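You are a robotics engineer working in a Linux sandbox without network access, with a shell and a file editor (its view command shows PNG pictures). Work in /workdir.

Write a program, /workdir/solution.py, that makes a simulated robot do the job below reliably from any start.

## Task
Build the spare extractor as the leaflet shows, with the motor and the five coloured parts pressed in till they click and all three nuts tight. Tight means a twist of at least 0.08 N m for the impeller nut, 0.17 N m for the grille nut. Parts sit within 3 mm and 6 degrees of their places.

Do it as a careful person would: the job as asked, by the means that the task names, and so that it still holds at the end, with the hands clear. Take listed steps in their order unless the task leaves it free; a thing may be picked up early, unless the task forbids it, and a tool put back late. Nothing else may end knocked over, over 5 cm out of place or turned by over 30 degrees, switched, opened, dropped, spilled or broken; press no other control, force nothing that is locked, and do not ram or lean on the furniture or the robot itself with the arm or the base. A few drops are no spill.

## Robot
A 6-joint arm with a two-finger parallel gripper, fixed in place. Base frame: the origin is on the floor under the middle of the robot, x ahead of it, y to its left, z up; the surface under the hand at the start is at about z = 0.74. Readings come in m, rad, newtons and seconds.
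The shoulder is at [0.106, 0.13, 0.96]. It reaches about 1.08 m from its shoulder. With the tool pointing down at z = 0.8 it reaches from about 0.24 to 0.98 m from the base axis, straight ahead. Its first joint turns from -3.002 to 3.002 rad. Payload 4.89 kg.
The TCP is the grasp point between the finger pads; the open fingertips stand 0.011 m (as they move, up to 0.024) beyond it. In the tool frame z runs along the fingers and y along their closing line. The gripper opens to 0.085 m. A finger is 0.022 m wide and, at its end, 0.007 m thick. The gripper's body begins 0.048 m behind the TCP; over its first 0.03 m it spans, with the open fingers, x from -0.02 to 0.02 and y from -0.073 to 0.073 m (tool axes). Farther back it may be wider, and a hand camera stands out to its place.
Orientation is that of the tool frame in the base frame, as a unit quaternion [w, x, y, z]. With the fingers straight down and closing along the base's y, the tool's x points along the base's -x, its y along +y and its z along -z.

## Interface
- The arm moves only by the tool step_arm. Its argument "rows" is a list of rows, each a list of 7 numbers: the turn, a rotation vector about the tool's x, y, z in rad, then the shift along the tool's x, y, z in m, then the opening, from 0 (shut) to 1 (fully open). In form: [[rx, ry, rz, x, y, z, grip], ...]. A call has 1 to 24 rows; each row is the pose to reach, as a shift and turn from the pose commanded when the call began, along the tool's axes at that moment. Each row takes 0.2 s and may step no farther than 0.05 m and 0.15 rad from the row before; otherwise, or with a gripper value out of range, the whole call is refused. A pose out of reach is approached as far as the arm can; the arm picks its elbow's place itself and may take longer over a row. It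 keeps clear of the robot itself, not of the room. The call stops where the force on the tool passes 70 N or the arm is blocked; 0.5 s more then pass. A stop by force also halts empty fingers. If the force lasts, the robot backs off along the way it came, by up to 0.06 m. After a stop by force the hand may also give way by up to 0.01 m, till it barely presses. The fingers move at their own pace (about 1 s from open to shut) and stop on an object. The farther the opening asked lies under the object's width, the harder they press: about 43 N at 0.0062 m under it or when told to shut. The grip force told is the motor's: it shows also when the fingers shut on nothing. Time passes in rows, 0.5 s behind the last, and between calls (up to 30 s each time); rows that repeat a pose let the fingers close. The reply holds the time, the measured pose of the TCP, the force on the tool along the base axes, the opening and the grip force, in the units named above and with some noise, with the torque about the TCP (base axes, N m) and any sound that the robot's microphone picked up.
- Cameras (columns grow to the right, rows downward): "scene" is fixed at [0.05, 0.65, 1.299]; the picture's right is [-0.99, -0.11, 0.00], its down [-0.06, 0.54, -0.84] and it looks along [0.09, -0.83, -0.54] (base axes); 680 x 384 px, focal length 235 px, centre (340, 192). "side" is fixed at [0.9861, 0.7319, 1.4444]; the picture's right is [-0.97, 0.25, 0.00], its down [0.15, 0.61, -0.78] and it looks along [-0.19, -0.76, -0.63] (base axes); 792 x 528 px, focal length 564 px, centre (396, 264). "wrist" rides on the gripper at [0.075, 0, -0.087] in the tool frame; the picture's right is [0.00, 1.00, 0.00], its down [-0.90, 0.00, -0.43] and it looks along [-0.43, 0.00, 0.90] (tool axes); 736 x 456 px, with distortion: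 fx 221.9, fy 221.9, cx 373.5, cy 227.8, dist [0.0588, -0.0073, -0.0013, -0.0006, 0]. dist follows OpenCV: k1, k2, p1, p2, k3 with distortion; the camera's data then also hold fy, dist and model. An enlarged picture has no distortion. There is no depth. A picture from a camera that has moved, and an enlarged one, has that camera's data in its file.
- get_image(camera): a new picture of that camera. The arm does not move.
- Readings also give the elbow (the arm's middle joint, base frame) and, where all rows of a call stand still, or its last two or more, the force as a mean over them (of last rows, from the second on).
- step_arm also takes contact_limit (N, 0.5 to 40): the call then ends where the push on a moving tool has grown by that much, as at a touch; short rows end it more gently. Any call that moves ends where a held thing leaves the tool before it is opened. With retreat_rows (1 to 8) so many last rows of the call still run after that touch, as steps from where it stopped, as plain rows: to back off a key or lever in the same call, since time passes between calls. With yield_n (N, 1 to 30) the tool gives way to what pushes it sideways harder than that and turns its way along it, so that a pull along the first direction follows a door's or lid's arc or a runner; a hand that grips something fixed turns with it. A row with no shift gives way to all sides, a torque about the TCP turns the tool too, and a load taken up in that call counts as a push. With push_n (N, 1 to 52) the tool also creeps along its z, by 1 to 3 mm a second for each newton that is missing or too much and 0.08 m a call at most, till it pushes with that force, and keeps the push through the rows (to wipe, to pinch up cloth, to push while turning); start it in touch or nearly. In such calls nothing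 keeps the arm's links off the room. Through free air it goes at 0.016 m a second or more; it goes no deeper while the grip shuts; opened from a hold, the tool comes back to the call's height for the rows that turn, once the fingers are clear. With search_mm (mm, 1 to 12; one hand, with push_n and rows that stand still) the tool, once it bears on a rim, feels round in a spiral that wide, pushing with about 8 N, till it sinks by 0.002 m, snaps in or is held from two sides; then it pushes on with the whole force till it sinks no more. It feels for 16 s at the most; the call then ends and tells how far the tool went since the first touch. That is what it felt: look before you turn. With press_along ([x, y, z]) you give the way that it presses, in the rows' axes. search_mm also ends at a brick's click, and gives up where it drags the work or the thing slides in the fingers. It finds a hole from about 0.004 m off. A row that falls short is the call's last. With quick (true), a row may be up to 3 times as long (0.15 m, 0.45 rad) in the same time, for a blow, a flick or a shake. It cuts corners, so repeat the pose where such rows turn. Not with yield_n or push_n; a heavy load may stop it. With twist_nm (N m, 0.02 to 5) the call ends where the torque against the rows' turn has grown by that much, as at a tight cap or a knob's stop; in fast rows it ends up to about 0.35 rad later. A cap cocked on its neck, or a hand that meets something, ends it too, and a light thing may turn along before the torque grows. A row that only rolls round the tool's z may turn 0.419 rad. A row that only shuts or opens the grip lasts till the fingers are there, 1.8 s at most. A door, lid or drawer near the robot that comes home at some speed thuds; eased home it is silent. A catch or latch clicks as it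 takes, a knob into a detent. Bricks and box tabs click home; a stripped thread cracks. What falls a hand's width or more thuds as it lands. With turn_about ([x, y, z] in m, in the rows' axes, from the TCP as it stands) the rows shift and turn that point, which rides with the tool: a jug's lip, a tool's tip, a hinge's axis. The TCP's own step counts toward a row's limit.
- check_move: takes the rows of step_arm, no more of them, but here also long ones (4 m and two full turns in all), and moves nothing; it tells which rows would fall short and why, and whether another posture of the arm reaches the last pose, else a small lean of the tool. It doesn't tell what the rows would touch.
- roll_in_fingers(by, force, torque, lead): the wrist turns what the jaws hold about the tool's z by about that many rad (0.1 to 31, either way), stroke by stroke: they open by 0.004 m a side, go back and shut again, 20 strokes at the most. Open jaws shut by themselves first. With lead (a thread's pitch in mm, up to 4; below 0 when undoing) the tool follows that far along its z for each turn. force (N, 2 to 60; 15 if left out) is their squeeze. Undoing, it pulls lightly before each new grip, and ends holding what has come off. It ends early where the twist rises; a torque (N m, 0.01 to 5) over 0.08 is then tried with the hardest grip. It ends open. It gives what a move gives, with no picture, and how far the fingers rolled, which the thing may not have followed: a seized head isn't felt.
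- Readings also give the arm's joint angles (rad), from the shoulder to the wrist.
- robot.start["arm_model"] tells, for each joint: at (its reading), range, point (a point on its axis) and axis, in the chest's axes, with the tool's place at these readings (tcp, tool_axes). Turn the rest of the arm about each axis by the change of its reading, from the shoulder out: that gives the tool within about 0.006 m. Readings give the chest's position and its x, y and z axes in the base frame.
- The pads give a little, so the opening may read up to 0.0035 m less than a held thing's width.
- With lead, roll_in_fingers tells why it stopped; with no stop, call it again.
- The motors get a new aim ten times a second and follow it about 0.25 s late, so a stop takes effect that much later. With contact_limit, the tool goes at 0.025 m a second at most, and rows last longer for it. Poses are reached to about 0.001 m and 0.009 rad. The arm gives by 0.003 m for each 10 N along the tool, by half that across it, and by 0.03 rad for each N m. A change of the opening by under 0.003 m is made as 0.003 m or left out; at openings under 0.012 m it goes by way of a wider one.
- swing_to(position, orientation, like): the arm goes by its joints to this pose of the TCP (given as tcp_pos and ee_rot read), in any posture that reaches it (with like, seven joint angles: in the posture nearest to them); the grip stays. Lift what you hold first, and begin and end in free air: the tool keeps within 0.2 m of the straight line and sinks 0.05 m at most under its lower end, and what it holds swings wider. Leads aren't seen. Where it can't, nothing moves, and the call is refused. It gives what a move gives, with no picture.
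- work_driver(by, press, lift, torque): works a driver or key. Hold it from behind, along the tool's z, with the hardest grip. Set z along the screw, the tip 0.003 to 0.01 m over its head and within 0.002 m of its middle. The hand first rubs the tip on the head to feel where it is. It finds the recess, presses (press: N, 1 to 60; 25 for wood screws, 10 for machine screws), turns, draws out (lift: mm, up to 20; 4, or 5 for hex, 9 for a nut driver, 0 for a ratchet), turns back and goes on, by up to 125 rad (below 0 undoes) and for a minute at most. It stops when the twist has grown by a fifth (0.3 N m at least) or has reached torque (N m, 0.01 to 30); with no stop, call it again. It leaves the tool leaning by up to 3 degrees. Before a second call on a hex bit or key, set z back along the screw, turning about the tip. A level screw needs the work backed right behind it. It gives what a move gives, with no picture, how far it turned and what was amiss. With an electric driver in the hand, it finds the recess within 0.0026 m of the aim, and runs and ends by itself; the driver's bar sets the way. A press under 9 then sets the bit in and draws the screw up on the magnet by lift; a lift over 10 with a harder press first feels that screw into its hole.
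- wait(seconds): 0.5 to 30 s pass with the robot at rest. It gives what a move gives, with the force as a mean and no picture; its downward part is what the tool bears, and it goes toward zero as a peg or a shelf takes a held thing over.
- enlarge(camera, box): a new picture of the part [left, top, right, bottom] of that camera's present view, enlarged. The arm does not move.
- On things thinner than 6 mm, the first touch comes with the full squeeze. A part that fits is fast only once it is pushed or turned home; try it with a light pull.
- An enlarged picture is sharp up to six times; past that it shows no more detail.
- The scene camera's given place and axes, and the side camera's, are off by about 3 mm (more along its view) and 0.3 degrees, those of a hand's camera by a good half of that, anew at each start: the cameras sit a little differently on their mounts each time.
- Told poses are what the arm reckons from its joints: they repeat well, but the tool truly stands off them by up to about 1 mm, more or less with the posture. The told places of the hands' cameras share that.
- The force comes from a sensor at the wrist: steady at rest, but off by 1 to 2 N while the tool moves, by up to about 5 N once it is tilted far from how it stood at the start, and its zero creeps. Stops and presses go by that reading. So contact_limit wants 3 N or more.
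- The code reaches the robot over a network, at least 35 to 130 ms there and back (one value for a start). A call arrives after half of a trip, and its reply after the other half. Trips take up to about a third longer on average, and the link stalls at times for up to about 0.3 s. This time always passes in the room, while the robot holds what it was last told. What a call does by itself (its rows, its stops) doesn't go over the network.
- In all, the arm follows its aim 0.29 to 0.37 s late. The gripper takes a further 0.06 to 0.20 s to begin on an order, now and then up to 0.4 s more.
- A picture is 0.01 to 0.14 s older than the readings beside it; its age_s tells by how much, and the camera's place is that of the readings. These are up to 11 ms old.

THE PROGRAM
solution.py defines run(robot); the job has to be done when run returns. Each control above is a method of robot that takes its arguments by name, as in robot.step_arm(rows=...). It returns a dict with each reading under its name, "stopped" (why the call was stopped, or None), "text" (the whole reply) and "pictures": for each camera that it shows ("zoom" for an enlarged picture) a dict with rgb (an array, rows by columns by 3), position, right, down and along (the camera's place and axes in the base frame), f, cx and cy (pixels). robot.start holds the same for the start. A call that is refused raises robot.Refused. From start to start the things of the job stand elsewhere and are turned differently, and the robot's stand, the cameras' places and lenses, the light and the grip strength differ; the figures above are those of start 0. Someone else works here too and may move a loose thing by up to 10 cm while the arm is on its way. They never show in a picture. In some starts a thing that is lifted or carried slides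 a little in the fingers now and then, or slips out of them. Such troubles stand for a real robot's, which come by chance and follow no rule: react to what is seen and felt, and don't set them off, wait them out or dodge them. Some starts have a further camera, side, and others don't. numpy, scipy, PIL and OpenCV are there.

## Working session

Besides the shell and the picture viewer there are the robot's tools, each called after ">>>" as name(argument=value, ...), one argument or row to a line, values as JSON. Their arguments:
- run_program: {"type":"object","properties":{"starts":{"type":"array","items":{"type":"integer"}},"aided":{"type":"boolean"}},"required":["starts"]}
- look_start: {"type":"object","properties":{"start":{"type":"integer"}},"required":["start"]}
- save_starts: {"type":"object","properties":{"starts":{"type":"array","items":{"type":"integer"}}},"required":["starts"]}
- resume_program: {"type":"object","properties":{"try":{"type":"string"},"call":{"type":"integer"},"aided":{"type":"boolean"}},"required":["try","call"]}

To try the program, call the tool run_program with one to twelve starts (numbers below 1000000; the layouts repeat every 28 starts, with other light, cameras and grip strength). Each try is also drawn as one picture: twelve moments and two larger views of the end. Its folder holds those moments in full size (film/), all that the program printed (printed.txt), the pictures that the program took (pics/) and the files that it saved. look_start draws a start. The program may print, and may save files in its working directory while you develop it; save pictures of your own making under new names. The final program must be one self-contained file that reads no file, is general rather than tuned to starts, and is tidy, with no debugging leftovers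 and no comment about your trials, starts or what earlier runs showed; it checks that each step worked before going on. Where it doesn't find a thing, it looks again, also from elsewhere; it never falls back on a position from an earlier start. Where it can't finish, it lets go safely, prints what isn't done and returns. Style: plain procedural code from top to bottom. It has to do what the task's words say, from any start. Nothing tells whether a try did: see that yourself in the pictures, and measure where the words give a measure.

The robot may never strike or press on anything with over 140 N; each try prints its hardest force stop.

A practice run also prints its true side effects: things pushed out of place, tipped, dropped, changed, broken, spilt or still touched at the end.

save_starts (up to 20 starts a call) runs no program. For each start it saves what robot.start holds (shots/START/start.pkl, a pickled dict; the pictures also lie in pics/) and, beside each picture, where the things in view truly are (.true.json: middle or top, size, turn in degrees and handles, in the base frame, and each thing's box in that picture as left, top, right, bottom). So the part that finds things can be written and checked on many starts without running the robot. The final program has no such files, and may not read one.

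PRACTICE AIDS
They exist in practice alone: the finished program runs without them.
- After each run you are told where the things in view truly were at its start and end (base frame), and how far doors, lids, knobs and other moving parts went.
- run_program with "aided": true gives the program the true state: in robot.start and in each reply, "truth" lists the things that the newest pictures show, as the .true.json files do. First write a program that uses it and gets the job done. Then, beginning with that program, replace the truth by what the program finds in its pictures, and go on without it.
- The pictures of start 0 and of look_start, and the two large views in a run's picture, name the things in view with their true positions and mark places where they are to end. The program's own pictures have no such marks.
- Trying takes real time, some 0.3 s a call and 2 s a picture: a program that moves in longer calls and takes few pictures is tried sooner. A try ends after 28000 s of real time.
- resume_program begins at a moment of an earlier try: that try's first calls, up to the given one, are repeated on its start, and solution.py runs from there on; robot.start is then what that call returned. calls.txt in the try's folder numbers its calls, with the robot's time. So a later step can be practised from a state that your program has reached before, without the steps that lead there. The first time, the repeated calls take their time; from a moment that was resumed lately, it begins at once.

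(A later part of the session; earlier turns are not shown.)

```bash
cd /workdir; cat src/g_see.py
```

```text
# ---------------------------------------------------------------- seeing the parts

def ramp(value, zero, one):
    return np.clip((value - zero) / (one - zero), 0, 1)


def resembles(pic, rgb, look):
    """How much these colours of a picture look like a part's, from 0 to 1."""
    tint = chroma(rgb) - S.bench_chroma
    strength = np.linalg.norm(tint, axis=-1)
    if look in TINTS:
        wanted = np.array(TINTS[look])
        return ramp(strength / np.linalg.norm(wanted), 0.4, 0.6) * ramp(unit(tint) @ unit(wanted), 0.95, 0.978)
    coarse = pic.rgb[::8, ::8]
    bench = coarse[like_bench(coarse)]
    usual = np.percentile(lightness(bench if len(bench) > 20 else coarse), 85 if look == "black" else 50)
    light = lightness(rgb) - usual
    pale = ramp(strength, 0.45, 0.35)
    plain = pale * ramp(tint @ [0.72, -0.69], 0.04, 0.09)
    return {"white": plain * ramp(light, 0.0, 0.2),
            "grey": plain * ramp(light, 0.55, 0.35),
            "black": plain * ramp(light, -0.1, -0.35),
            "metal": np.maximum(plain, pale * ramp(abs(light), 0.4, 0.7))}[look]


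def silhouette(pic, pose, hull, spacing):
    """Points along the outline of a convex body, anticlockwise as seen, with the directions along it."""
    local = apply(invert(pic.pose) @ pose, hull)
    flat = local[:, :2] / np.maximum(local[:, 2:], 1)
    corners = hull[cv2.convexHull(flat.astype(np.float32), clockwise=True, returnPoints=False)[:, 0]]
    sides = np.roll(corners, -1, 0) - corners
    sight = unit(corners - apply(invert(pose), pic.pose[:3, 3]))
    ends = np.cumsum(np.linalg.norm(np.cross(sides, sight), axis=1))
    along = np.arange(spacing / 2, ends[-1], spacing)
    index = np.searchsorted(ends, along)
    rest = (ends[index] - along) / np.diff(ends, prepend=0)[index]
    return corners[index] + (1 - rest[:, None]) * sides[index], unit(sides[index])


def part_outline(part, pic, pose):
    """The edges of a part that face the camera."""
    eye = apply(invert(pose), pic.pose[:3, 3])
    spacing = max(part.radius / 22, 0.8 * np.linalg.norm(eye) / pic.focal[0])
    curves = [silhouette(pic, pose, hull, spacing) for hull in part.hulls + part.flanks * int(abs(pose[2, 2]) < 0.5)]
    for radius, z, x in part.rims:
        points, tangents = loop(circle(radius, z, int(np.clip(6 * radius / spacing, 16, 60)), x))
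        facing = (eye[2] - z) * (z - part.middle[2]) > 0
        curves.append((points, tangents) if facing else (points[:0], tangents[:0]))
    for radius, z in part.bands:
        points, tangents = loop(circle(radius, z, 60))
        facing = np.sum(unit(points * [1, 1, 0]) * unit(eye - points), 1) > 0.3
        curves.append((points[facing], tangents[facing]))
    points, tangents = (np.vstack(v) for v in zip(*curves))
    if len(part.solids) > 1 and len(points):
        clear = unscreened(eye, points, pack([(np.eye(4), part.solids)]), -1.0)
        points, tangents = points[clear], tangents[clear]
    return points, tangents


def likeness(part, pic, points, screens):
    """How much these points have a part's colour in a picture, and what share of them is in sight."""
    pixels = project(pic, points)
    seen = in_picture(pic, pixels, 2) & in_sight(pic, points, screens)
    if not seen.any():
        return 0.0, 0.0
    return resembles(pic, sample(pic.rgb, pixels[None, seen])[0], part.look).mean(), seen.mean()


def surroundings(part, pic, pose):
    """Points of the bench that show just outside a part."""
    eye = pic.pose[:3, 3]
    points, tangents = silhouette(pic, pose, part.skin, part.radius / 6)
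    sight = unit(apply(pose, points) - eye)
    outward = unit(np.cross(sight, tangents @ pose[:3, :3].T))
    sight = apply(pose, points) + outward * (2 + 1.5 * grain_of(pic, pose[:3, 3])) - eye
    return eye + sight * (S.bench - eye[2]) / np.minimum(sight[:, 2:], -1)


def grain_of(pic, point):
    """The size of a pixel at this point."""
    return np.linalg.norm(point - pic.pose[:3, 3]) / pic.focal[0]


def fit_part(part, pic, pose, reaches, screens, spread=(10, 10, 0, 0, 0, 0.4), axes=None):
    tint = TINTS.get(part.look) if part.hulls else None
    fit = fit_outline([pic], lambda p, at: part_outline(part, p, at), tint, pose, spread, reaches, screens, axes)
    fit.likeness, fit.seen = likeness(part, pic, core_at(part, fit.pose), screens)
    fit.outside = likeness(part, pic, surroundings(part, pic, fit.pose), screens)[0]
    fit.quality = fit.support * fit.likeness * (1 - 0.7 * fit.outside)
    return fit


def best_fit(part, pic, place, screens):
    """The way of resting that fits a picture best, for a part whose middle shows in front of this place.

    A nut stands on its foot unless the hand has lost it.
    """
    eye, scale = pic.pose[:3, 3], float(np.clip(part.radius / 6, 3, 10)) if part.hulls else 3.5
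    yaws = np.arange(0, 360 if part.bands or part.flanks else 180, 22.5 if part.round else 15) * DEG
    best = []
    for axis in [0 * Z] + ([] if part.torque and part.in_hand is None else part.rests):
        rest, fits = turn(axis * math.pi / 2), []
        if part.round and abs(rest[2, 2]) > 0.5:
            starts = [shift(offset) @ rest for offset in (0 * Z, *circle(part.radius / 4, 0, 6))]
        else:
            starts = [turn(Z * yaw) @ rest for yaw in yaws]
        for start in starts:
            pose = resting(part, start, place)
            patch = patch_at(part, pose)
            pose = shift(eye + (place - eye) * (patch[2] - eye[2]) / (place[2] - eye[2]) - patch + start[:3, 3]) @ pose
            fits.append(fit_part(part, pic, pose, (2 * scale, scale), screens))
        best += sorted(fits, key=lambda fit: -fit.quality)[:4]
    fits = [fit_part(part, pic, fit.pose, (scale, 2, 1), screens) for fit in best]
    return max(fits, key=lambda fit: fit.quality * min(1, fit.seen + 0.5))


def candidates(part, pic, view):
    """Places in a flat view where a patch of the part's colour and size lies, best first."""
    outer = part.radius + 4
    line = np.arange(-(outer + 10) // view.step, (outer + 10) // view.step + 1) * view.step
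    radius = np.hypot(*np.meshgrid(line - line.mean(), line - line.mean()))
    _, _, _, half_x, half_y, _, body, bore = max(part.solids, key=lambda row: row[3] + row[6])
    inner = (radius < (body or min(half_x, half_y)) + 1) & (radius >= bore - 3)
    around = (radius > outer) & (radius < outer + 10) | (radius < bore - 18)
    seen = view.seen.astype(np.float32)
    match = resembles(pic, view.rgb, part.look).astype(np.float32) * seen
    means = []
    for kernel in (inner, around):
        kernel = (kernel / kernel.sum()).astype(np.float32)
        share = cv2.filter2D(seen, -1, kernel)
        means.append(cv2.filter2D(match, -1, kernel) / np.maximum(share, 0.6))
    score = means[0] - 0.7 * means[1]
    places = []
    while len(places) < 3 and score.max() > 0.25:
        places.append(view.points[np.unravel_index(score.argmax(), score.shape)])
        score[np.linalg.norm(view.points - places[-1], axis=-1) < 1.5 * outer] = 0
    return places


def found_solids(*ignored):
    return obstacles(*ignored, *(part for part in S.parts if not part.found))


def accept(part, fit):
    """Takes a fit as the part's pose; what is known of its ends is kept if it has hardly moved."""
    pose = fit.pose
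    if part.ends and part.pose is not None:
        pose = max((pose, end_for_end(part, pose)), key=lambda option: option[:3, 2] @ part.pose[:3, 2])
        if pose[:3, 2] @ part.pose[:3, 2] < 0.9 or np.linalg.norm(apply(pose, part.middle) - middle_of(part)) > 8:
            part.evidence = 0.0
    part.pose, part.found = pose, True


def lettering(part, pic, pose, screens):
    """1 if a box shows its white lettering on top, -1 if that end is plain, 0 if it can't be seen well."""
    half_x, half_y = part.solids[0][3:5]
    points = apply(pose, grid(np.arange(3 - half_x, half_x - 2.9, 0.4), np.arange(3 - half_y, half_y - 2.9, 0.4), [27]))
    pixels = project(pic, points)
    seen = in_picture(pic, pixels) & in_sight(pic, points, screens)
    if seen.mean() < 0.5 or unit(pic.pose[:3, 3] - points[0]) @ pose[:3, 2] < 0.4:
        return 0
    white = S.bench_chroma + [0.12, -0.12]
    tint = (chroma(sample(pic.rgb, pixels[None, seen])[0]) - white) @ unit(np.array(TINTS[part.look]))
    palest = np.percentile(tint, 3) / np.median(tint)
    TRACE("letter", part.name, round(palest, 2), round(seen.mean(), 2))
    return 1 if palest < 0.55 else -1 if palest > 0.7 and seen.mean() > 0.8 else 0


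def weigh_ends(part, pic):
    """Adds what a close picture tells about which end is the top, and turns the pose over if need be."""
    screens, poses = found_solids(part), (part.pose, end_for_end(part, part.pose))
    if part.ends == "label":
        part.evidence += 1.5 * (lettering(part, pic, poses[0], screens) - lettering(part, pic, poses[1], screens))
    elif part.ends == "chamfer" and abs(part.pose[2, 2]) < 0.5:
        as_is, turned = (fit_part(part, pic, pose, (1, 0.6), screens).misfit for pose in poses)
        TRACE("chamfer", part.name, round(as_is), round(turned), round(pic.pose[:3, 2] @ part.pose[:3, 2], 2))
        part.evidence += np.clip((turned - as_is) / 25, -1.5, 1.5)
    if part.evidence < 0:
        part.pose, part.evidence = poses[1], -part.evidence
    part.evidence = min(part.evidence, 1.4)


def identify(part, place):
    """Takes an enlarged picture of a place and takes what lies there for this part, if it is that."""
    pic = close_picture(place, 1.4 * part.radius + 8)
    screens = found_solids(part)
    fit = best_fit(part, pic, place, screens)
    rivals = [other for other in S.parts if part.torque and other.torque and other.look != part.look]
    bar = max([part.bar] + [best_fit(other, pic, place, screens).quality for other in rivals[:1]])
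    TRACE("identify", part.name, part, pic, fit, bar)
    taken = any(np.linalg.norm(middle_of(other) - apply(fit.pose, part.middle)) < 10
                for other in S.parts if other.found and other is not part and other.look == part.look)
    part.found = fit.quality > bar and fit.seen > 0.4 and not taken
    if part.found:
        accept(part, fit)
        weigh_ends(part, pic)
    return part.found


def take_stock():
    """Checks the loose parts that the hand camera shows now, and looks for those that are missing."""
    pic = wide_picture()
    loose = [part for part in S.parts if part.seat is None and part is not S.held]
    for part in loose:
        if part.found and grain_of(pic, middle_of(part)) < 1.6:
            fit = fit_part(part, pic, part.pose, (4, 2), found_solids(part))
            moved = np.linalg.norm(apply(fit.pose, part.middle) - middle_of(part))
            if fit.seen > 0.7 and (fit.quality < 0.65 * part.bar or moved > 4):
                part.found = fit.likeness > 0.5 and identify(part, patch_at(part, fit.pose))
    missing = [part for part in loose if not part.found]
    if not missing:
        return
    eye = pic.pose[:3, 3]
    view = flat_view(pic, eye, 12, 2 * round(eye[2] - S.bench), 2)
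    view.seen &= inside(S.top, view.points) > 5
    for pose, solids in S.fixtures + [(part.pose, part.solids) for part in S.parts if part.found]:
        cover(view, pose, solids, 2)
    for part in sorted(missing, key=lambda part: (part.look not in TINTS, -part.radius)):
        places = [place for place in candidates(part, pic, view) if grain_of(pic, place) < 2.2]
        fits = [best_fit(part, pic, place, found_solids()) for place in places]
        for fit in sorted(fits, key=lambda fit: -fit.quality * fit.seen)[:2]:
            if fit.quality > 0.7 * part.bar and fit.seen > 0.4 and identify(part, patch_at(part, fit.pose)):
                cover(view, part.pose, part.solids, 2)
                break


def search(wanted):
    """Looks over the bench, from above and then from the side, till these parts are found."""
    views = [(middle_of(part), 260, -Z) for part in wanted if part.pose is not None]
    views += [(on_bench(x, y), 290, -Z) for x, y in ((-330, -60), (-40, -150), (300, -60))]
    for x, y in ((0, 130), (130, 0), (0, -120), (-130, 0)):
        views.append((on_bench(x, y), 190, unit(S.housing[:3, :3] @ [-x, -y, -700])))
    views += [(on_bench(x, y), 290, -Z) for x, y in ((400, 130), (520, -100), (-520, -100), (-380, 150))]
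    for x, y in ((0, -70), (40, 85), (-40, 85), (0, -20)):
        views.append((on_bench(x, y), 230, unit(S.housing[:3, :3] @ [-x, -2 * y, -1.5 * abs(y)])))
    for target, distance, direction in views:
        if all(part.found for part in wanted):
            break
        if go_and_view(target, distance, directions=[direction]):
            take_stock()
    return all(part.found for part in wanted)


def inspect(part):
    """Measures from nearby where a part lies, and which of its ends is the top."""
    for _ in range(4):
        if not part.found and not search([part]):
            raise Trouble(f"the {part.name} was not found")
        place = patch_at(part, part.pose)
        go_and_view(place, 135 + part.radius)
        take_stock()
        near = part.found and np.linalg.norm(patch_at(part, part.pose) - place) < 30
        if near and identify(part, patch_at(part, part.pose)):
            break
    else:
        raise Trouble(f"the {part.name} could not be measured")
    axis = part.pose[:3, 2]
    if abs(axis[2]) > 0.7:
        views = [[-Z]] if part.ends == "label" else []
    elif part.ends == "label":
        views = [[unit(axis - Z), unit(-axis - Z)], [unit(axis - 0.8 * Z)], [unit(-axis - 0.8 * Z)]]
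    else:
        views = [[unit(side * np.cross(axis, Z) - 1.5 * Z)] for side in (1, -1)]
    for directions in views:
        if part.ends and part.evidence < 1 and go_and_view(middle_of(part), 150, directions=directions, slack=22):
            identify(part, middle_of(part))
```

```bash
cd /workdir; cat src/i_do.py src/j_run.py
```

```text
# ---------------------------------------------------------------- taking and setting down

def held_pose(part):
    return S.tool @ part.in_hand


def height_over(tool):
    return S.tool[2, 3] - tool[2, 3]


def back_off():
    """Goes back the way that leads into free air."""
    while S.retreat:
        follow(straight(S.retreat[0], 12))
        S.retreat.pop(0)


def ease_off():
    """Draws the tool's aim back till it barely presses."""
    for _ in range(4):
        excess = S.force - S.unloaded
        excess[2] = max(0, excess[2] - 2)
        if np.linalg.norm(excess) < 2.5:
            break
        send([shift(excess * [0.08, 0.08, 0.33]) @ S.tool] * 3)


def lower(tool, force=4):
    """Goes straight down by touch to the level of a tool pose; returns how far above it something was met."""
    touch_down(shift(-(height_over(tool) + 3) * Z) @ S.tool, force)
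    return height_over(tool)


def check_grip(part, width):
    if not -3.8 < S.width - width < 1.5:
        raise Trouble(f"the {part.name} is not between the fingers")


def take_hold(part, stop, tool):
    """Goes down from above a part to this tool pose and shuts the jaws on it."""
    S.retreat, S.release, S.unloaded = [shift(stop.empty) @ tool], stop.opening, S.force
    if touch_down(shift(unit(stop.empty) * 2) @ tool, 8, 4):
        raise Trouble(f"the hand met something on its way to the {part.name}")
    settle(tool)
    set_opening(stop.width - 7)
    follow([S.tool])
    TRACE("grip", part.name, S.width, stop.width, S.force)
    check_grip(part, stop.width)


def pick(part, stop):
    """Takes a part by a planned grasp, after a last look from just above it."""
    travel(shift(stop.empty) @ stop.tool, stop.opening)
    settle(shift(stop.empty) @ stop.tool)
    pic = close_picture(middle_of(part), 1.3 * part.radius + 6)
    fit = fit_part(part, pic, part.pose, (3, 1.5, 1), found_solids(part), (2, 2, 0.3, 0, 0, 0.05))
    grip = apply(invert(part.pose) @ stop.tool, Z * fingertip(stop.width))
    offset = (apply(fit.pose, grip) - apply(part.pose, grip)) * [1, 1, 0]
    TRACE("hover", part.name, part, pic, fit, offset)
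    if fit.seen > 0.25 and (fit.likeness < 0.5 or fit.quality < 0.4 * part.bar or np.linalg.norm(offset) > 4):
        raise Trouble(f"the {part.name} has moved")
    tool = shift(offset) @ stop.tool
    take_hold(part, stop, tool)
    part.in_hand, S.held, S.grip = invert(stop.tool) @ stop.pose, part, S.width
    S.retreat = [shift(stop.loaded) @ tool]
    back_off()
    check_grip(part, stop.width)


def see_in_hand(part):
    """Measures how a part sits between the fingers; it counts as slid or tipped only if that fits far better."""
    pose = held_pose(part)
    pic = close_picture(apply(pose, part.middle), 1.2 * part.radius + 4)
    screens, axes = obstacles(), S.tool[:3, :3]
    firm = fit_part(part, pic, pose, (2, 1, 0.7), screens, (0.8, 0.6, 0.15, 0.004, 0.012, 0.012), axes)
    slides = [fit_part(part, pic, lowered, (2, 1, 0.7), screens, (1.5, 0.6, 1.5, 0.004, 0.012, 0.012), axes)
              for lowered in (shift(-drop * Z) @ pose for drop in (2.5, 5, 7.5, 10))]
    slid = min(slides, key=lambda fit: fit.misfit)
    fit = slid if slid.misfit < 0.65 * firm.misfit - 30 else firm
    tipped = fit_part(part, pic, fit.pose, (6, 3, 1.5, 0.7), screens, (4, 0.6, 4, 0.004, 0.2, 0.012), axes)
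    if (gap_between(tipped.pose, pose)[1] > 8 * DEG or fit.support < 0.45) and tipped.misfit < 0.5 * fit.misfit - 20:
        fit = tipped
    TRACE("inhand", part.name, part, pic, fit, (apply(fit.pose, part.middle) - apply(pose, part.middle)) @ axes, round(firm.misfit), round(slid.misfit), round(tipped.misfit), "firm" if fit is firm else "SLID" if fit is slid else "TIPPED")
    if fit.support > 0.3:
        part.in_hand = invert(S.tool) @ fit.pose


def let_go(stop):
    """Eases the push, opens the jaws and draws the hand back."""
    ease_off()
    S.held, S.retreat, S.release = None, [shift(stop.empty) @ S.tool], stop.opening
    set_opening(stop.opening)
    back_off()


def set_down(part, stop):
    """Sets the held part down on the bench."""
    travel(shift(stop.loaded) @ stop.tool)
    check_grip(part, stop.width)
    see_in_hand(part)
    tool = stop.pose @ invert(part.in_hand)
    if room_at(tool, S.width, obstacles(), floor=0.3) < 1:
        tool = stop.tool
    S.retreat, S.release = [shift(stop.loaded) @ tool], stop.opening
    follow(straight(S.retreat[0]))
    if not touch_down(shift(6 * Z) @ tool, 6, 4):
        settle(shift(6 * Z) @ tool)
    S.unloaded = S.force
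    height = lower(tool)
    TRACE("setdown", part.name, height)
    if height > 8:
        raise Trouble(f"the {part.name} met something above the bench")
    part.pose, part.found = resting(part, stop.pose, apply(held_pose(part), part.middle)), True
    let_go(stop)


def set_fingertips(tool, opening):
    """Comes down from above a tool pose till the fingertips touch."""
    travel(shift(Z * 35) @ tool, opening)
    S.retreat, S.release, S.unloaded = [shift(Z * 35) @ tool], opening, S.force
    if not touch_down(shift(Z * 11) @ tool, 6, 4):
        settle(shift(Z * 11) @ tool)
        S.unloaded = S.force
        lower(tool)


def push(force, path, **options):
    """Presses straight down while the tool goes through these poses."""
    send(path, push_n=force, press_along=[float(v) for v in -S.tool[2, :3]], **options)
    TRACE("push", force, S.tool[:3, 3] - S.housing[:3, 3], S.force)


def drag(part):
    """Draws a part that can't be grasped where it lies over the bench, with the fingertips pressed on its top."""
    tool, way = plan_drag(part)
    set_fingertips(tool, 0)
    TRACE("drag", part.name, way, height_over(tool))
    if abs(height_over(tool)) > 2.8:
        raise Trouble(f"the {part.name} is not under the fingertips")
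    push(10, [S.tool] * 6)
    push(10, straight(shift(way) @ S.tool, 6))
    part.pose, S.retreat = shift((S.tool - tool)[:3, 3] * [1, 1, 0]) @ part.pose, [shift(Z * 35) @ S.tool]
    ease_off()
    back_off()


# ---------------------------------------------------------------- building in

def press(part, most, tool):
    """Presses ever harder, and without straying sideways, till a part is home; returns the height left."""
    start = S.tool[:3, 3]
    for force in (10, 18, 25, 32, 39, 46, 52):
        home = (S.clicked and height_over(tool) < 1.8) if part.clicks else height_over(tool) < 0.8
        if home or force > most or (force > 25 and height_over(tool) > SOCKET_HEIGHT - 1.2):
            break
        stray = S.tool[:3, 3] - start - 0.1 * (S.force - S.unloaded)
        push(force, [shift(-stray * [1, 1, 0]) @ S.tool] * 6)
    return height_over(tool)


def seat_in_view(part, stop):
    """The pose of a part's seat as the hand camera sees the housing from here."""
    radius = 105 if part.seats[0][:2] == (0, 0) or part.torque else 45
    pic = close_picture(apply(S.housing, [*stop.seat[:2], 0]), radius)
    screens = [(held_pose(part), part.solids)]
    fit = fit_housing([pic], S.housing, (2, 1, 0.7), (1, 1, 0.15, 0, 0, 0.002), more=screens)
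    pose = fit.pose @ invert(S.housing) @ stop.pose
    TRACE("seat", part.name, f"sup {fit.support:.2f} share {fit.share:.2f}", pose[:3, 3] - stop.pose[:3, 3])
    return pose if fit.support > 0.4 else stop.pose


def feel_in(part, tool):
    """Lowers the held part and feels round for the hole wherever it catches; returns the height left.

    Only a part that is well in and binds is pushed harder.
    """
    height, stalls = lower(tool), 0
    TRACE("touch", part.name, height)
    while height > part.snug and stalls < (3 if height < part.entry - 14 else 1):
        push(8 + 7 * stalls, [S.tool] * 6, search_mm=4)
        send([turn_about(apply(held_pose(part), part.middle), rotation_of(tool @ invert(S.tool))) @ S.tool] * 3)
        ease_off()
        before, height = height, lower(tool, 7)
        stalls += height > before - 1.5
        TRACE("feel", part.name, height, S.tool[:2, 3] - tool[:2, 3], rotation_of(tool @ invert(S.tool)) / DEG, S.force)
    return height


def hook_in(part, tool):
    """Dips the held side of the ring into the collar, draws it to the wall and lets the far side down."""
    seat = tool @ part.in_hand
    out = unit((tool - seat)[:3, 3] * [1, 1, 0])
    lean, foot = np.cross(Z, out) * 4.5 * DEG, seat[:3, 3] + 52 * out
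    leaning = turn_about(foot, lean) @ tool
    follow(straight(shift((part.entry + 3) * Z - 1.5 * out) @ leaning))
    touch_down(shift(3.5 * Z - 1.5 * out) @ leaning)
    TRACE("hook1", height_over(leaning), S.force)
    touch_down(shift(3 * out) @ S.tool, 3)
    TRACE("hook2", (S.tool - leaning)[:3, 3] @ out, S.force)
    lower(leaning, 6)
    TRACE("hook3", height_over(leaning), S.force)
    ease_off()
    touch_down(turn_about(apply(S.tool @ invert(leaning), foot), -lean) @ S.tool, 6, 0.5)
    part.top = apply(invert(seat), seat[:3, 3] - 50.5 * out + 28 * Z)
    return lower(tool)


def insert(part, stop):
    """Brings the held part into its socket or on to its pin; returns the tool pose at which it would be home."""
    travel(shift(stop.loaded + Z * (part.entry + 4)) @ stop.tool)
    check_grip(part, stop.width)
    see_in_hand(part)
    above = shift(Z * (part.entry + 4))
    tool = stop.pose @ invert(part.in_hand)
    if room_at(tool, stop.opening, obstacles()) < 0.3 or joints_for(shift(stop.loaded) @ above @ tool) is None:
        raise Trouble(f"the {part.name} has slid too far in the fingers")
    follow(straight(shift(stop.loaded) @ above @ tool))
    S.retreat, S.release = [above @ tool, shift(stop.loaded) @ above @ tool], stop.opening
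    follow(straight(shift(unit(stop.loaded) * 8) @ above @ tool, 12))
    seat = stop.pose if "grille" in part.name else seat_in_view(part, stop)
    for x, y in ((0, 0), (0, 0), (1.2, 0), (-1.2, 0), (0, 1.2), (0, -1.2), (2.5, 0), (-2.5, 0)):
        check_grip(part, stop.width)
        see_in_hand(part)
        tool = shift(S.tool[:3, :2] @ [x, y] * [1, 1, 0]) @ seat @ invert(part.in_hand)
        settle(above @ tool, part.in_hand[:3, 3])
        S.unloaded = S.force
        if part.ends:
            lower(tool)
            TRACE("touch", part.name, height_over(tool))
            height = press(part, 18, tool)
        else:
            height = (hook_in if part.look == "grey" else feel_in)(part, tool)
        ease_off()
        TRACE("insert", part.name, x, y, height, S.tool[:2, 3] - tool[:2, 3], S.force)
        if S.clicked or height < part.snug:
            return shift((S.tool - tool)[:3, 3] * [1, 1, 0]) @ tool
        follow(straight(shift(Z * max(4, part.entry + 4 - height)) @ S.tool, 5))
    raise Trouble(f"the {part.name} did not go in")


def screw_home(part, tool):
    """Turns a nut that stands on its thread till it is tight; tool is the hand's pose when it is home."""
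    height, stops = height_over(tool), 0
    for _ in range(9):
        reply = note(S.robot.roll_in_fingers(by=25, force=15, torque=part.torque, lead=PITCH))
        S.opening = S.width
        rolled = float(re.search(r"fingers rolled: ([-\d.]+)", reply["text"]).group(1))
        height = max(0.3, height - PITCH * rolled / (2 * math.pi))
        TRACE("roll", part.name, rolled, height, S.tool[:3, 3] - tool[:3, 3], reply["stopped"])
        stops = stops + 1 if "torque asked for" in (reply["stopped"] or "") else 0
        part.tight = stops > 1 and rolled < 0.6
        if part.tight:
            break
        settle(shift(Z * height) @ tool)


def build_in(part, stop):
    """Sets the held part into the housing, screws it down if it is a nut, and lets go of it."""
    S.clicked = False
    stop.tool = insert(part, stop)
    part.pose, part.seat, part.stop, part.tight, S.held = stop.tool @ part.in_hand, stop.seat, stop, False, None
    if part.torque:
        screw_home(part, stop.tool)
    let_go(stop)


def feel_top(part):
    """Sets the fingertips on a part's top and presses it down; returns how far it is from home."""
    tool = next(pressing_poses(apply(part.pose, part.top), part.straddle), None)
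    if tool is None:
        raise Trouble(f"there is no room to press the {part.name}")
    set_fingertips(tool, part.straddle)
    TRACE("top", part.name, height_over(tool), S.clicked)
    height = press(part, part.force if height_over(tool) > -2.5 else 0, tool)
    ease_off()
    back_off()
    TRACE("pressed", part.name, height, S.clicked)
    return height


def take_back(part, height):
    """Takes a part that stands this far above its seat out of the housing again."""
    stop = part.stop
    tool = shift(Z * height) @ stop.tool
    travel(shift(stop.empty) @ tool, stop.opening)
    take_hold(part, stop, tool)
    for _ in range(5 if part.torque else 0):
        note(S.robot.roll_in_fingers(by=-25, force=30, lead=-PITCH))
        TRACE("unroll", S.width, height_over(tool))
        if S.width < stop.width + 1:
            break
    set_opening(stop.width - 7)
    follow(straight(shift(Z * max(part.entry + 4, height + 4)) @ stop.tool, 4))
    check_grip(part, stop.width)
    part.seat, S.held, S.grip, S.retreat = None, part, S.width, [shift(stop.loaded) @ S.tool]


def make_sure(part):
    """Checks by touch that a part is down and fast; if it is not, it is taken out again."""
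    height = feel_top(part)
    if height < -2.5:
        part.seat, part.found, part.evidence = None, False, 0.0
        raise Trouble(f"the {part.name} is not in its seat")
    if height > 1.8 or part.clicks and not S.clicked or part.torque and not part.tight:
        take_back(part, 0 if part.look == "grey" else max(0, height))
        if part.ends and height <= 1.8:
            part.in_hand, part.evidence = end_for_end(part, part.in_hand), 1.4
        raise Trouble(f"the {part.name} did not go home")


# ---------------------------------------------------------------- the job

def begin(robot):
    S.robot, S.hands, S.lens, S.clicked, S.held, S.room, S.fixtures = robot, {}, np.eye(4), False, None, None, []
    S.base = (np.array(robot.start["chest position"]) + robot.start["arm_model"]["point"][0]) * 1000
    S.bench, S.opening, S.parts, S.retreat, S.shunned, S.unloaded = 740.0, OPEN, parts_in_order(), [], [], np.zeros(3)
    note(robot.start)
    S.camera = picture_from(robot.start["pictures"]["wrist"])
    S.mount, S.hub = invert(S.tool) @ S.camera.told, S.tool[:3, 3]


def look_round():
    """Finds the housing, the room about it and the parts."""
    for _ in range(3):
        try:
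            survey_room()
            search(S.parts)
            return
        except (Trouble, S.robot.Refused) as trouble:
            print(trouble)
    raise Trouble("the bench could not be surveyed")


def recover():
    """Gets the hand empty and into free air after a step has failed."""
    part = S.held
    if part is not None and S.width < S.grip - 1.5:
        part.pose, part.found, part.evidence, S.held = resting(part, np.eye(4), S.tool[:3, 3]), False, 0.0, None
    if S.retreat:
        ease_off()
        if S.held is None:
            set_opening(S.release)
        back_off()
    if S.held is not None:
        S.patience, spots = 400, free_spots(part, S.tool[:3, 3])
        stop = next(bench_stations(part, S.tool, part.in_hand, S.grip, spots, round(held_pose(part)[2, 2])), None)
        if stop is None:
            raise Trouble(f"there is no room to set the {part.name} down")
        set_down(part, stop)


def install(part):
    """Brings a part from where it lies into its seat.

    Where a step fails it begins anew, and by another grasp if it has failed in the same way before.
    """
    setbacks, planned, S.shunned = [], [], []
    for _ in range(24):
        try:
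            recover()
            SAVE(part.name + str(_))
            if part.seat is None:
                inspect(part)
                move = choose_move(part)
                if move is None:
                    drag(part)
                    continue
                mover, start, goal = move
                planned = [start.tool, goal.tool]
                TRACE("move", mover.name, mover.evidence, start.tool[2, 2], start.width, start.opening, goal.seat, start.empty, goal.loaded)
                pick(mover, start)
                (build_in if goal.seat else set_down)(mover, goal)
            if part.seat is not None:
                make_sure(part)
                part.done = True
                return
        except (Trouble, S.robot.Refused) as trouble:
            print(trouble)
            TRACE("TROUBLE", trouble)
            if str(trouble) in setbacks:
                S.shunned, planned = S.shunned + planned, []
            setbacks.append(str(trouble))
            if len(setbacks) > 9 or sum("not found" in text for text in setbacks) > 1:
                break
    raise Trouble(f"the {part.name} could not be built in")


def stand_clear():
    """Sets down what the hand still holds and lifts it clear."""
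    for _ in range(3):
        try:
            recover()
            rise_over_bench(300)
            return
        except (Trouble, S.robot.Refused) as trouble:
            print(trouble)


def run(robot):
    begin(robot)
    try:
        look_round()
        for part in S.parts:
            install(part)
    except Exception as trouble:
        print(trouble)
    stand_clear()
    missing = [part.name for part in S.parts if not part.done]
    print("Not done: " + ", ".join(missing) if missing else "The extractor is built.")
```

```bash
cd /workdir; cat src/h_plan.py
```

```text
# ---------------------------------------------------------------- planning how to move a part

def grasps(part, pose, handles, tilts):
    """Tool poses and widths by which a part can be held, the handiest first."""
    options = []
    for point, axis, width, dip in handles:
        centre = apply(pose, point)
        if axis is not None:
            closings = [pose[:3, :3] @ axis]
        elif abs(pose[2, 2]) > 0.7:
            closings = [heading(angle) for angle in np.arange(0, 180, 15) * DEG]
        else:
            closings = [np.cross(pose[:3, 2], Z)]
        for closing, sense, tilt in itertools.product([c for c in closings if abs(c[2]) < 0.3], (1, -1),
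                                                      {*tilts, *(-t for t in tilts)}):
            y = sense * unit(closing * [1, 1, 0])
            z = apply(turn(y * tilt * DEG), -Z)
            x = np.cross(y, z)
            if pose[2, 2] < -0.7 and tilt:
                tip = centre + unit(z * [1, 1, 0]) * (min(part.skin.max(0)) - 2.5) - 11 * np.sign(x[2]) * x
            else:
                tip = centre + 11 * np.clip(2 * x[2], -1, 1) * x
                tip[2] = max(S.bench + 2, centre[2] - dip) + 11 * abs(x[2])
            tool = frame(x, y, z, tip - fingertip(width) * z)
            joints, lift = joints_for(tool), 25 * Z + 15 * unit((S.base - tip) * [1, 1, 0])
            if joints is not None and joints_for(shift(lift) @ tool) is not None:
                askew = np.linalg.norm(point - Z * part.solids[0][2]) + 25 * max(0, -x[2]) + 3 * max(0, -dip)
                options.append((abs(tilt) + askew + 0.1 * width + 2 * abs(joints[5]), tool, width))
    return [option[1:] for option in sorted(options, key=lambda option: option[0])]


def way_out(tool, width, solids, margin, load=None):
    """A free straight shift from a pose to one that is well clear of everything; None if there is none."""
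    if load is not None:
        margin = min(margin, clearances(joints_for(tool), width, solids, load)[0] - 0.2)
    inward = math.atan2(*(S.base - tool[:3, 3])[1::-1])
    slanted = [unit(Z + lean * heading(inward + angle * DEG))
               for lean in (0.45, 1.2, 2.5) for angle in (0, 45, -45, 90, -90, 135, -135, 180)]
    for direction in [Z, -tool[:3, 2], *slanted]:
        for length in range(4, 150, 4):
            room = room_at(shift(direction * length) @ tool, width, solids, load)
            if room < max(margin, -0.5):
                break
            if room >= 15 and length * direction[2] >= (30 if load is None else 22):
                return direction * length
    return None


def station(part, pose, tool, width, gap, margin, lift=0.0):
    """How the hand comes to and leaves a part at this pose, empty and, from lift above it, loaded; or None."""
    opening, above = min(OPEN, width + 2 * gap), shift(Z * lift) @ tool
    S.patience -= 1
    if joints_for(tool) is None or joints_for(above) is None:
        return None
    if any(distance < 20 and angle < 0.2 for distance, angle in (gap_between(tool, other) for other in S.shunned)):
        return None
    others, with_part = obstacles(part), obstacles(part, more=[(pose, part.solids)])
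    if (min(room_at(at, w, others) for at in (tool, above) for w in (width, opening)) < margin
            or room_at(tool, opening, with_part) < min(margin, 1)):
        return None
    empty = way_out(tool, opening, with_part, min(margin, 1))
    if empty is None:
        return None
    loaded = way_out(above, width, others, margin, apply(invert(above) @ shift(Z * lift) @ pose, part.skin))
    if loaded is None:
        return None
    return SimpleNamespace(pose=pose, tool=tool, width=width, opening=opening, empty=empty, loaded=loaded, seat=None)


def by_effort(poses, in_hand, tool):
    """Those poses of a held part that the arm reaches, the ones that take least turning from a tool pose first."""
    options, joints = [], joints_for(tool)
    for pose in poses:
        there = joints_for(pose @ invert(in_hand))
        if there is not None:
            turning = abs(there - (S.joints if joints is None else joints)).sum()
            options.append((turning + 1.5 * abs(there[5]), pose))
    return [pose for _, pose in sorted(options, key=lambda option: option[0])]


def seat_station(part, tool, in_hand, width):
    """Where a part that is held so can be set into the housing; None if it can't."""
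    if part.clicks and min(apply(invert(in_hand), grid((-11, 11), [0], [fingertip(width)]))[:, 2]) < part.entry + 2:
        return None
    for seat in part.seats:
        if any(other.seat == seat and other.look == part.look for other in S.parts):
            continue
        yaws = np.arange(0, 360, 15 if part.round else 180) * DEG
        poses = [S.housing @ shift(seat) @ turn(Z * yaw) for yaw in yaws]
        for pose in by_effort(poses, in_hand, tool):
            if joints_for(shift(unit((pose[:3, 3] - S.base) * [1, 1, 0]) * 8) @ pose @ invert(in_hand)) is not None:
                stop = station(part, pose, pose @ invert(in_hand), width, 4, 1.8, part.entry + 4)
                if stop:
                    stop.seat = seat
                    return stop
    return None


def free_spots(part, near):
    """Open places on the bench within easy reach."""
    line = np.arange(-960, 961, 20.0)
    points = grid(line, line, [0]) + [*S.base[:2], S.bench + 15]
    radius = np.linalg.norm((points - S.base)[:, :2], axis=1)
    useful = (radius > 400) & (radius < 960) & (inside(S.top, points) > 50 + 0.5 * part.radius)
    points, radius = points[useful], radius[useful]
    room = distances(points, obstacles(part)) - 0.75 * part.radius
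    cost = (0.08 * np.linalg.norm(points - near, axis=1) + 0.3 * np.maximum(0, abs(radius - 600) - 80)
            + 0.5 * np.maximum(0, 260 - inside(S.room, points)) - np.minimum(room, 90))
    cost[room < 18] = np.inf
    spots = []
    while len(spots) < 7 and len(cost) and cost.min() < np.inf:
        spots.append(points[cost.argmin()])
        cost[np.linalg.norm(points - spots[-1], axis=1) < 60] = np.inf
    return spots


def bench_stations(part, tool, in_hand, width, spots, up):
    """Where a part that is held so can be set down with its top upwards (1), sideways (0) or downwards (-1)."""
    pose, others = tool @ in_hand, obstacles(part)
    for angle in (0, math.pi / 2, -math.pi / 2):
        turned = turn(unit(tool[:3, 1] * [1, 1, 0]) * angle) @ pose
        steepest = turned[:3, np.argmax(abs(turned[2, :3]))]
        if up or not part.round:
            level = np.cross(steepest * np.sign(steepest[2]), Z)
        else:
            level = np.cross(turned[:3, 2], turned[:3, 2] * [1, 1, 0])
        turned = turn(unit(level) * math.asin(min(1.0, np.linalg.norm(level)))) @ turned
        there, hand = resting(part, turned, Z) @ invert(in_hand), hand_spheres(width)
        lowest = min(apply(there, hand[:, :3])[:, 2] - hand[:, 3])
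        if abs(turned[2, 2] - up) > 0.1 or there[2, 2] > -0.45 or lowest < S.bench + 1.2:
            continue
        for spot in spots:
            poses = [resting(part, turn(Z * yaw) @ turned, spot) for yaw in np.arange(0, 360, 30) * DEG]
            for goal in by_effort(poses, in_hand, tool):
                skin = apply(goal, part.skin)
                free = S.patience > 0 and min(inside(S.top, skin).min(), distances(skin, others).min()) > 12
                stop = free and station(part, goal, goal @ invert(in_hand), width, 7, 6)
                if stop:
                    yield stop


def plan_move(part, pose, gap, margin, relocate=False):
    """A grasp and a goal that bring a part nearer to its seat; None if there are none with this much room.

    An upright part goes to its seat, a lying one is stood up and one that is upside down is laid down.
    With relocate the part is only carried to a place from which that can be done.
    """
    up = round(pose[2, 2])
    if relocate:
        tilts = (0, 5, 10, 15, 20, 25, 32, 38, 42, 45, 48, 52, 57)
    elif up < 1:
        tilts = (45, 50)
    else:
        tilts = (0,) if part.torque else (0, 12, 20, 28)
    spots = free_spots(part, pose[:3, 3]) if relocate or up < 1 else []
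    others = obstacles(part)
    for tool, width in grasps(part, pose, part.handles + part.tips * relocate, tilts):
        if S.patience <= 0 or room_at(tool, width + 2 * gap, others) < margin:
            continue
        in_hand = invert(tool) @ pose
        if up == 1 and not relocate:
            goals = filter(None, [seat_station(part, tool, in_hand, width)])
        else:
            goals = bench_stations(part, tool, in_hand, width, spots, up if relocate else up + 1)
        start = None
        for goal in itertools.islice(goals, 6):
            start = start or station(part, pose, tool, width, gap, margin)
            if not start:
                break
            if goal.seat or plan_move(part, goal.pose, *ROOMS[0]):
                return start, goal
    return None


def choose_move(part):
    """The roomiest way to bring a part on from where it is, or else to carry off a neighbour that is in the way."""
    loose = [other for other in S.parts if other.found and other.seat is None and other is not part]
    body = pack([(part.pose, part.solids)])
    neighbours = [other for other in loose if distances(apply(other.pose, other.skin), body).min() < 35]
    for mover in [part, *neighbours]:
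        for (gap, margin), relocate in itertools.product(ROOMS, (False, True) if mover is part else (True,)):
            S.patience = 400
            move = plan_move(mover, mover.pose, gap, margin, relocate)
            if move:
                return mover, *move
    S.shunned = []
    return None


def pressing_poses(point, opening):
    """Free tool poses whose fingertips rest on a point, the most upright first."""
    solids, options = obstacles(), []
    for azimuth, tilt in itertools.product(np.arange(0, 360, 15) * DEG, (0, 8, 16, 24, 35, 45)):
        tool = pointing_down(azimuth) @ turn(Y * tilt * DEG)
        tool[:3, 3] = point - apply(tool, [-11 * np.sign(tool[2, 0].round(2)), 0, fingertip(opening)])
        joints = joints_for(shift(Z * 35) @ tool)
        if joints is not None and joints[2] > 0.25:
            options.append((tilt + abs(joints - S.joints).sum(), tool))
    for _, tool in sorted(options, key=lambda option: option[0]):
        if min(room_at(shift(Z * lift) @ tool, opening, solids) for lift in (12, 25)) > 3:
            yield tool


def drags(part):
    """Tool poses on the middle or the front of a part's top, each with a free way along which it can be drawn."""
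    body, others = pack([(part.pose, part.solids[:1])]), obstacles(part)
    skin = apply(part.pose, skin_of(part.solids[:1]))
    top, inset = np.r_[apply(part.pose, Z * part.solids[0][2])[:2], skin[:, 2].max()], 2 + 0.08 * part.radius
    inward, central = math.atan2(*(S.base - top)[1::-1]), list(pressing_poses(top, 0))
    for angle in sorted(range(-165, 181, 15), key=abs):
        direction, front = heading(inward + angle * DEG), top
        if part.round and abs(part.pose[2, 2]) < 0.5 and abs(direction @ part.pose[:3, 2]) < 0.98:
            continue
        while distances((front - inset * Z)[None], body)[0] < -0.9 * inset:
            front = front + direction
        tools = central + list(pressing_poses(front, 0))
        for way in np.outer((70, 40, 100, 130), direction):
            passed = np.vstack([skin + share * way for share in np.linspace(0.2, 1, 5)])
            room = min(distances(passed, others).min(), inside(S.top, passed).min())
            for tool in tools if room >= min(8, distances(skin, others).min() - 1) else []:
                if all(room_at(shift(share * way) @ tool, 0, others) > 1.5 for share in np.linspace(0, 1, 8)):
                    yield tool, way
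                    break


def plan_drag(part):
    """A drag that ends where the part can be grasped, or else one that brings it nearer."""
    nearer = None
    for tool, way in drags(part):
        S.patience, nearer = 150, nearer or (tool, way)
        if plan_move(part, shift(0.8 * way) @ part.pose, *ROOMS[0], relocate=True):
            return tool, way
    if nearer is None:
        raise Trouble(f"there is no room to take the {part.name}")
    return nearer
```

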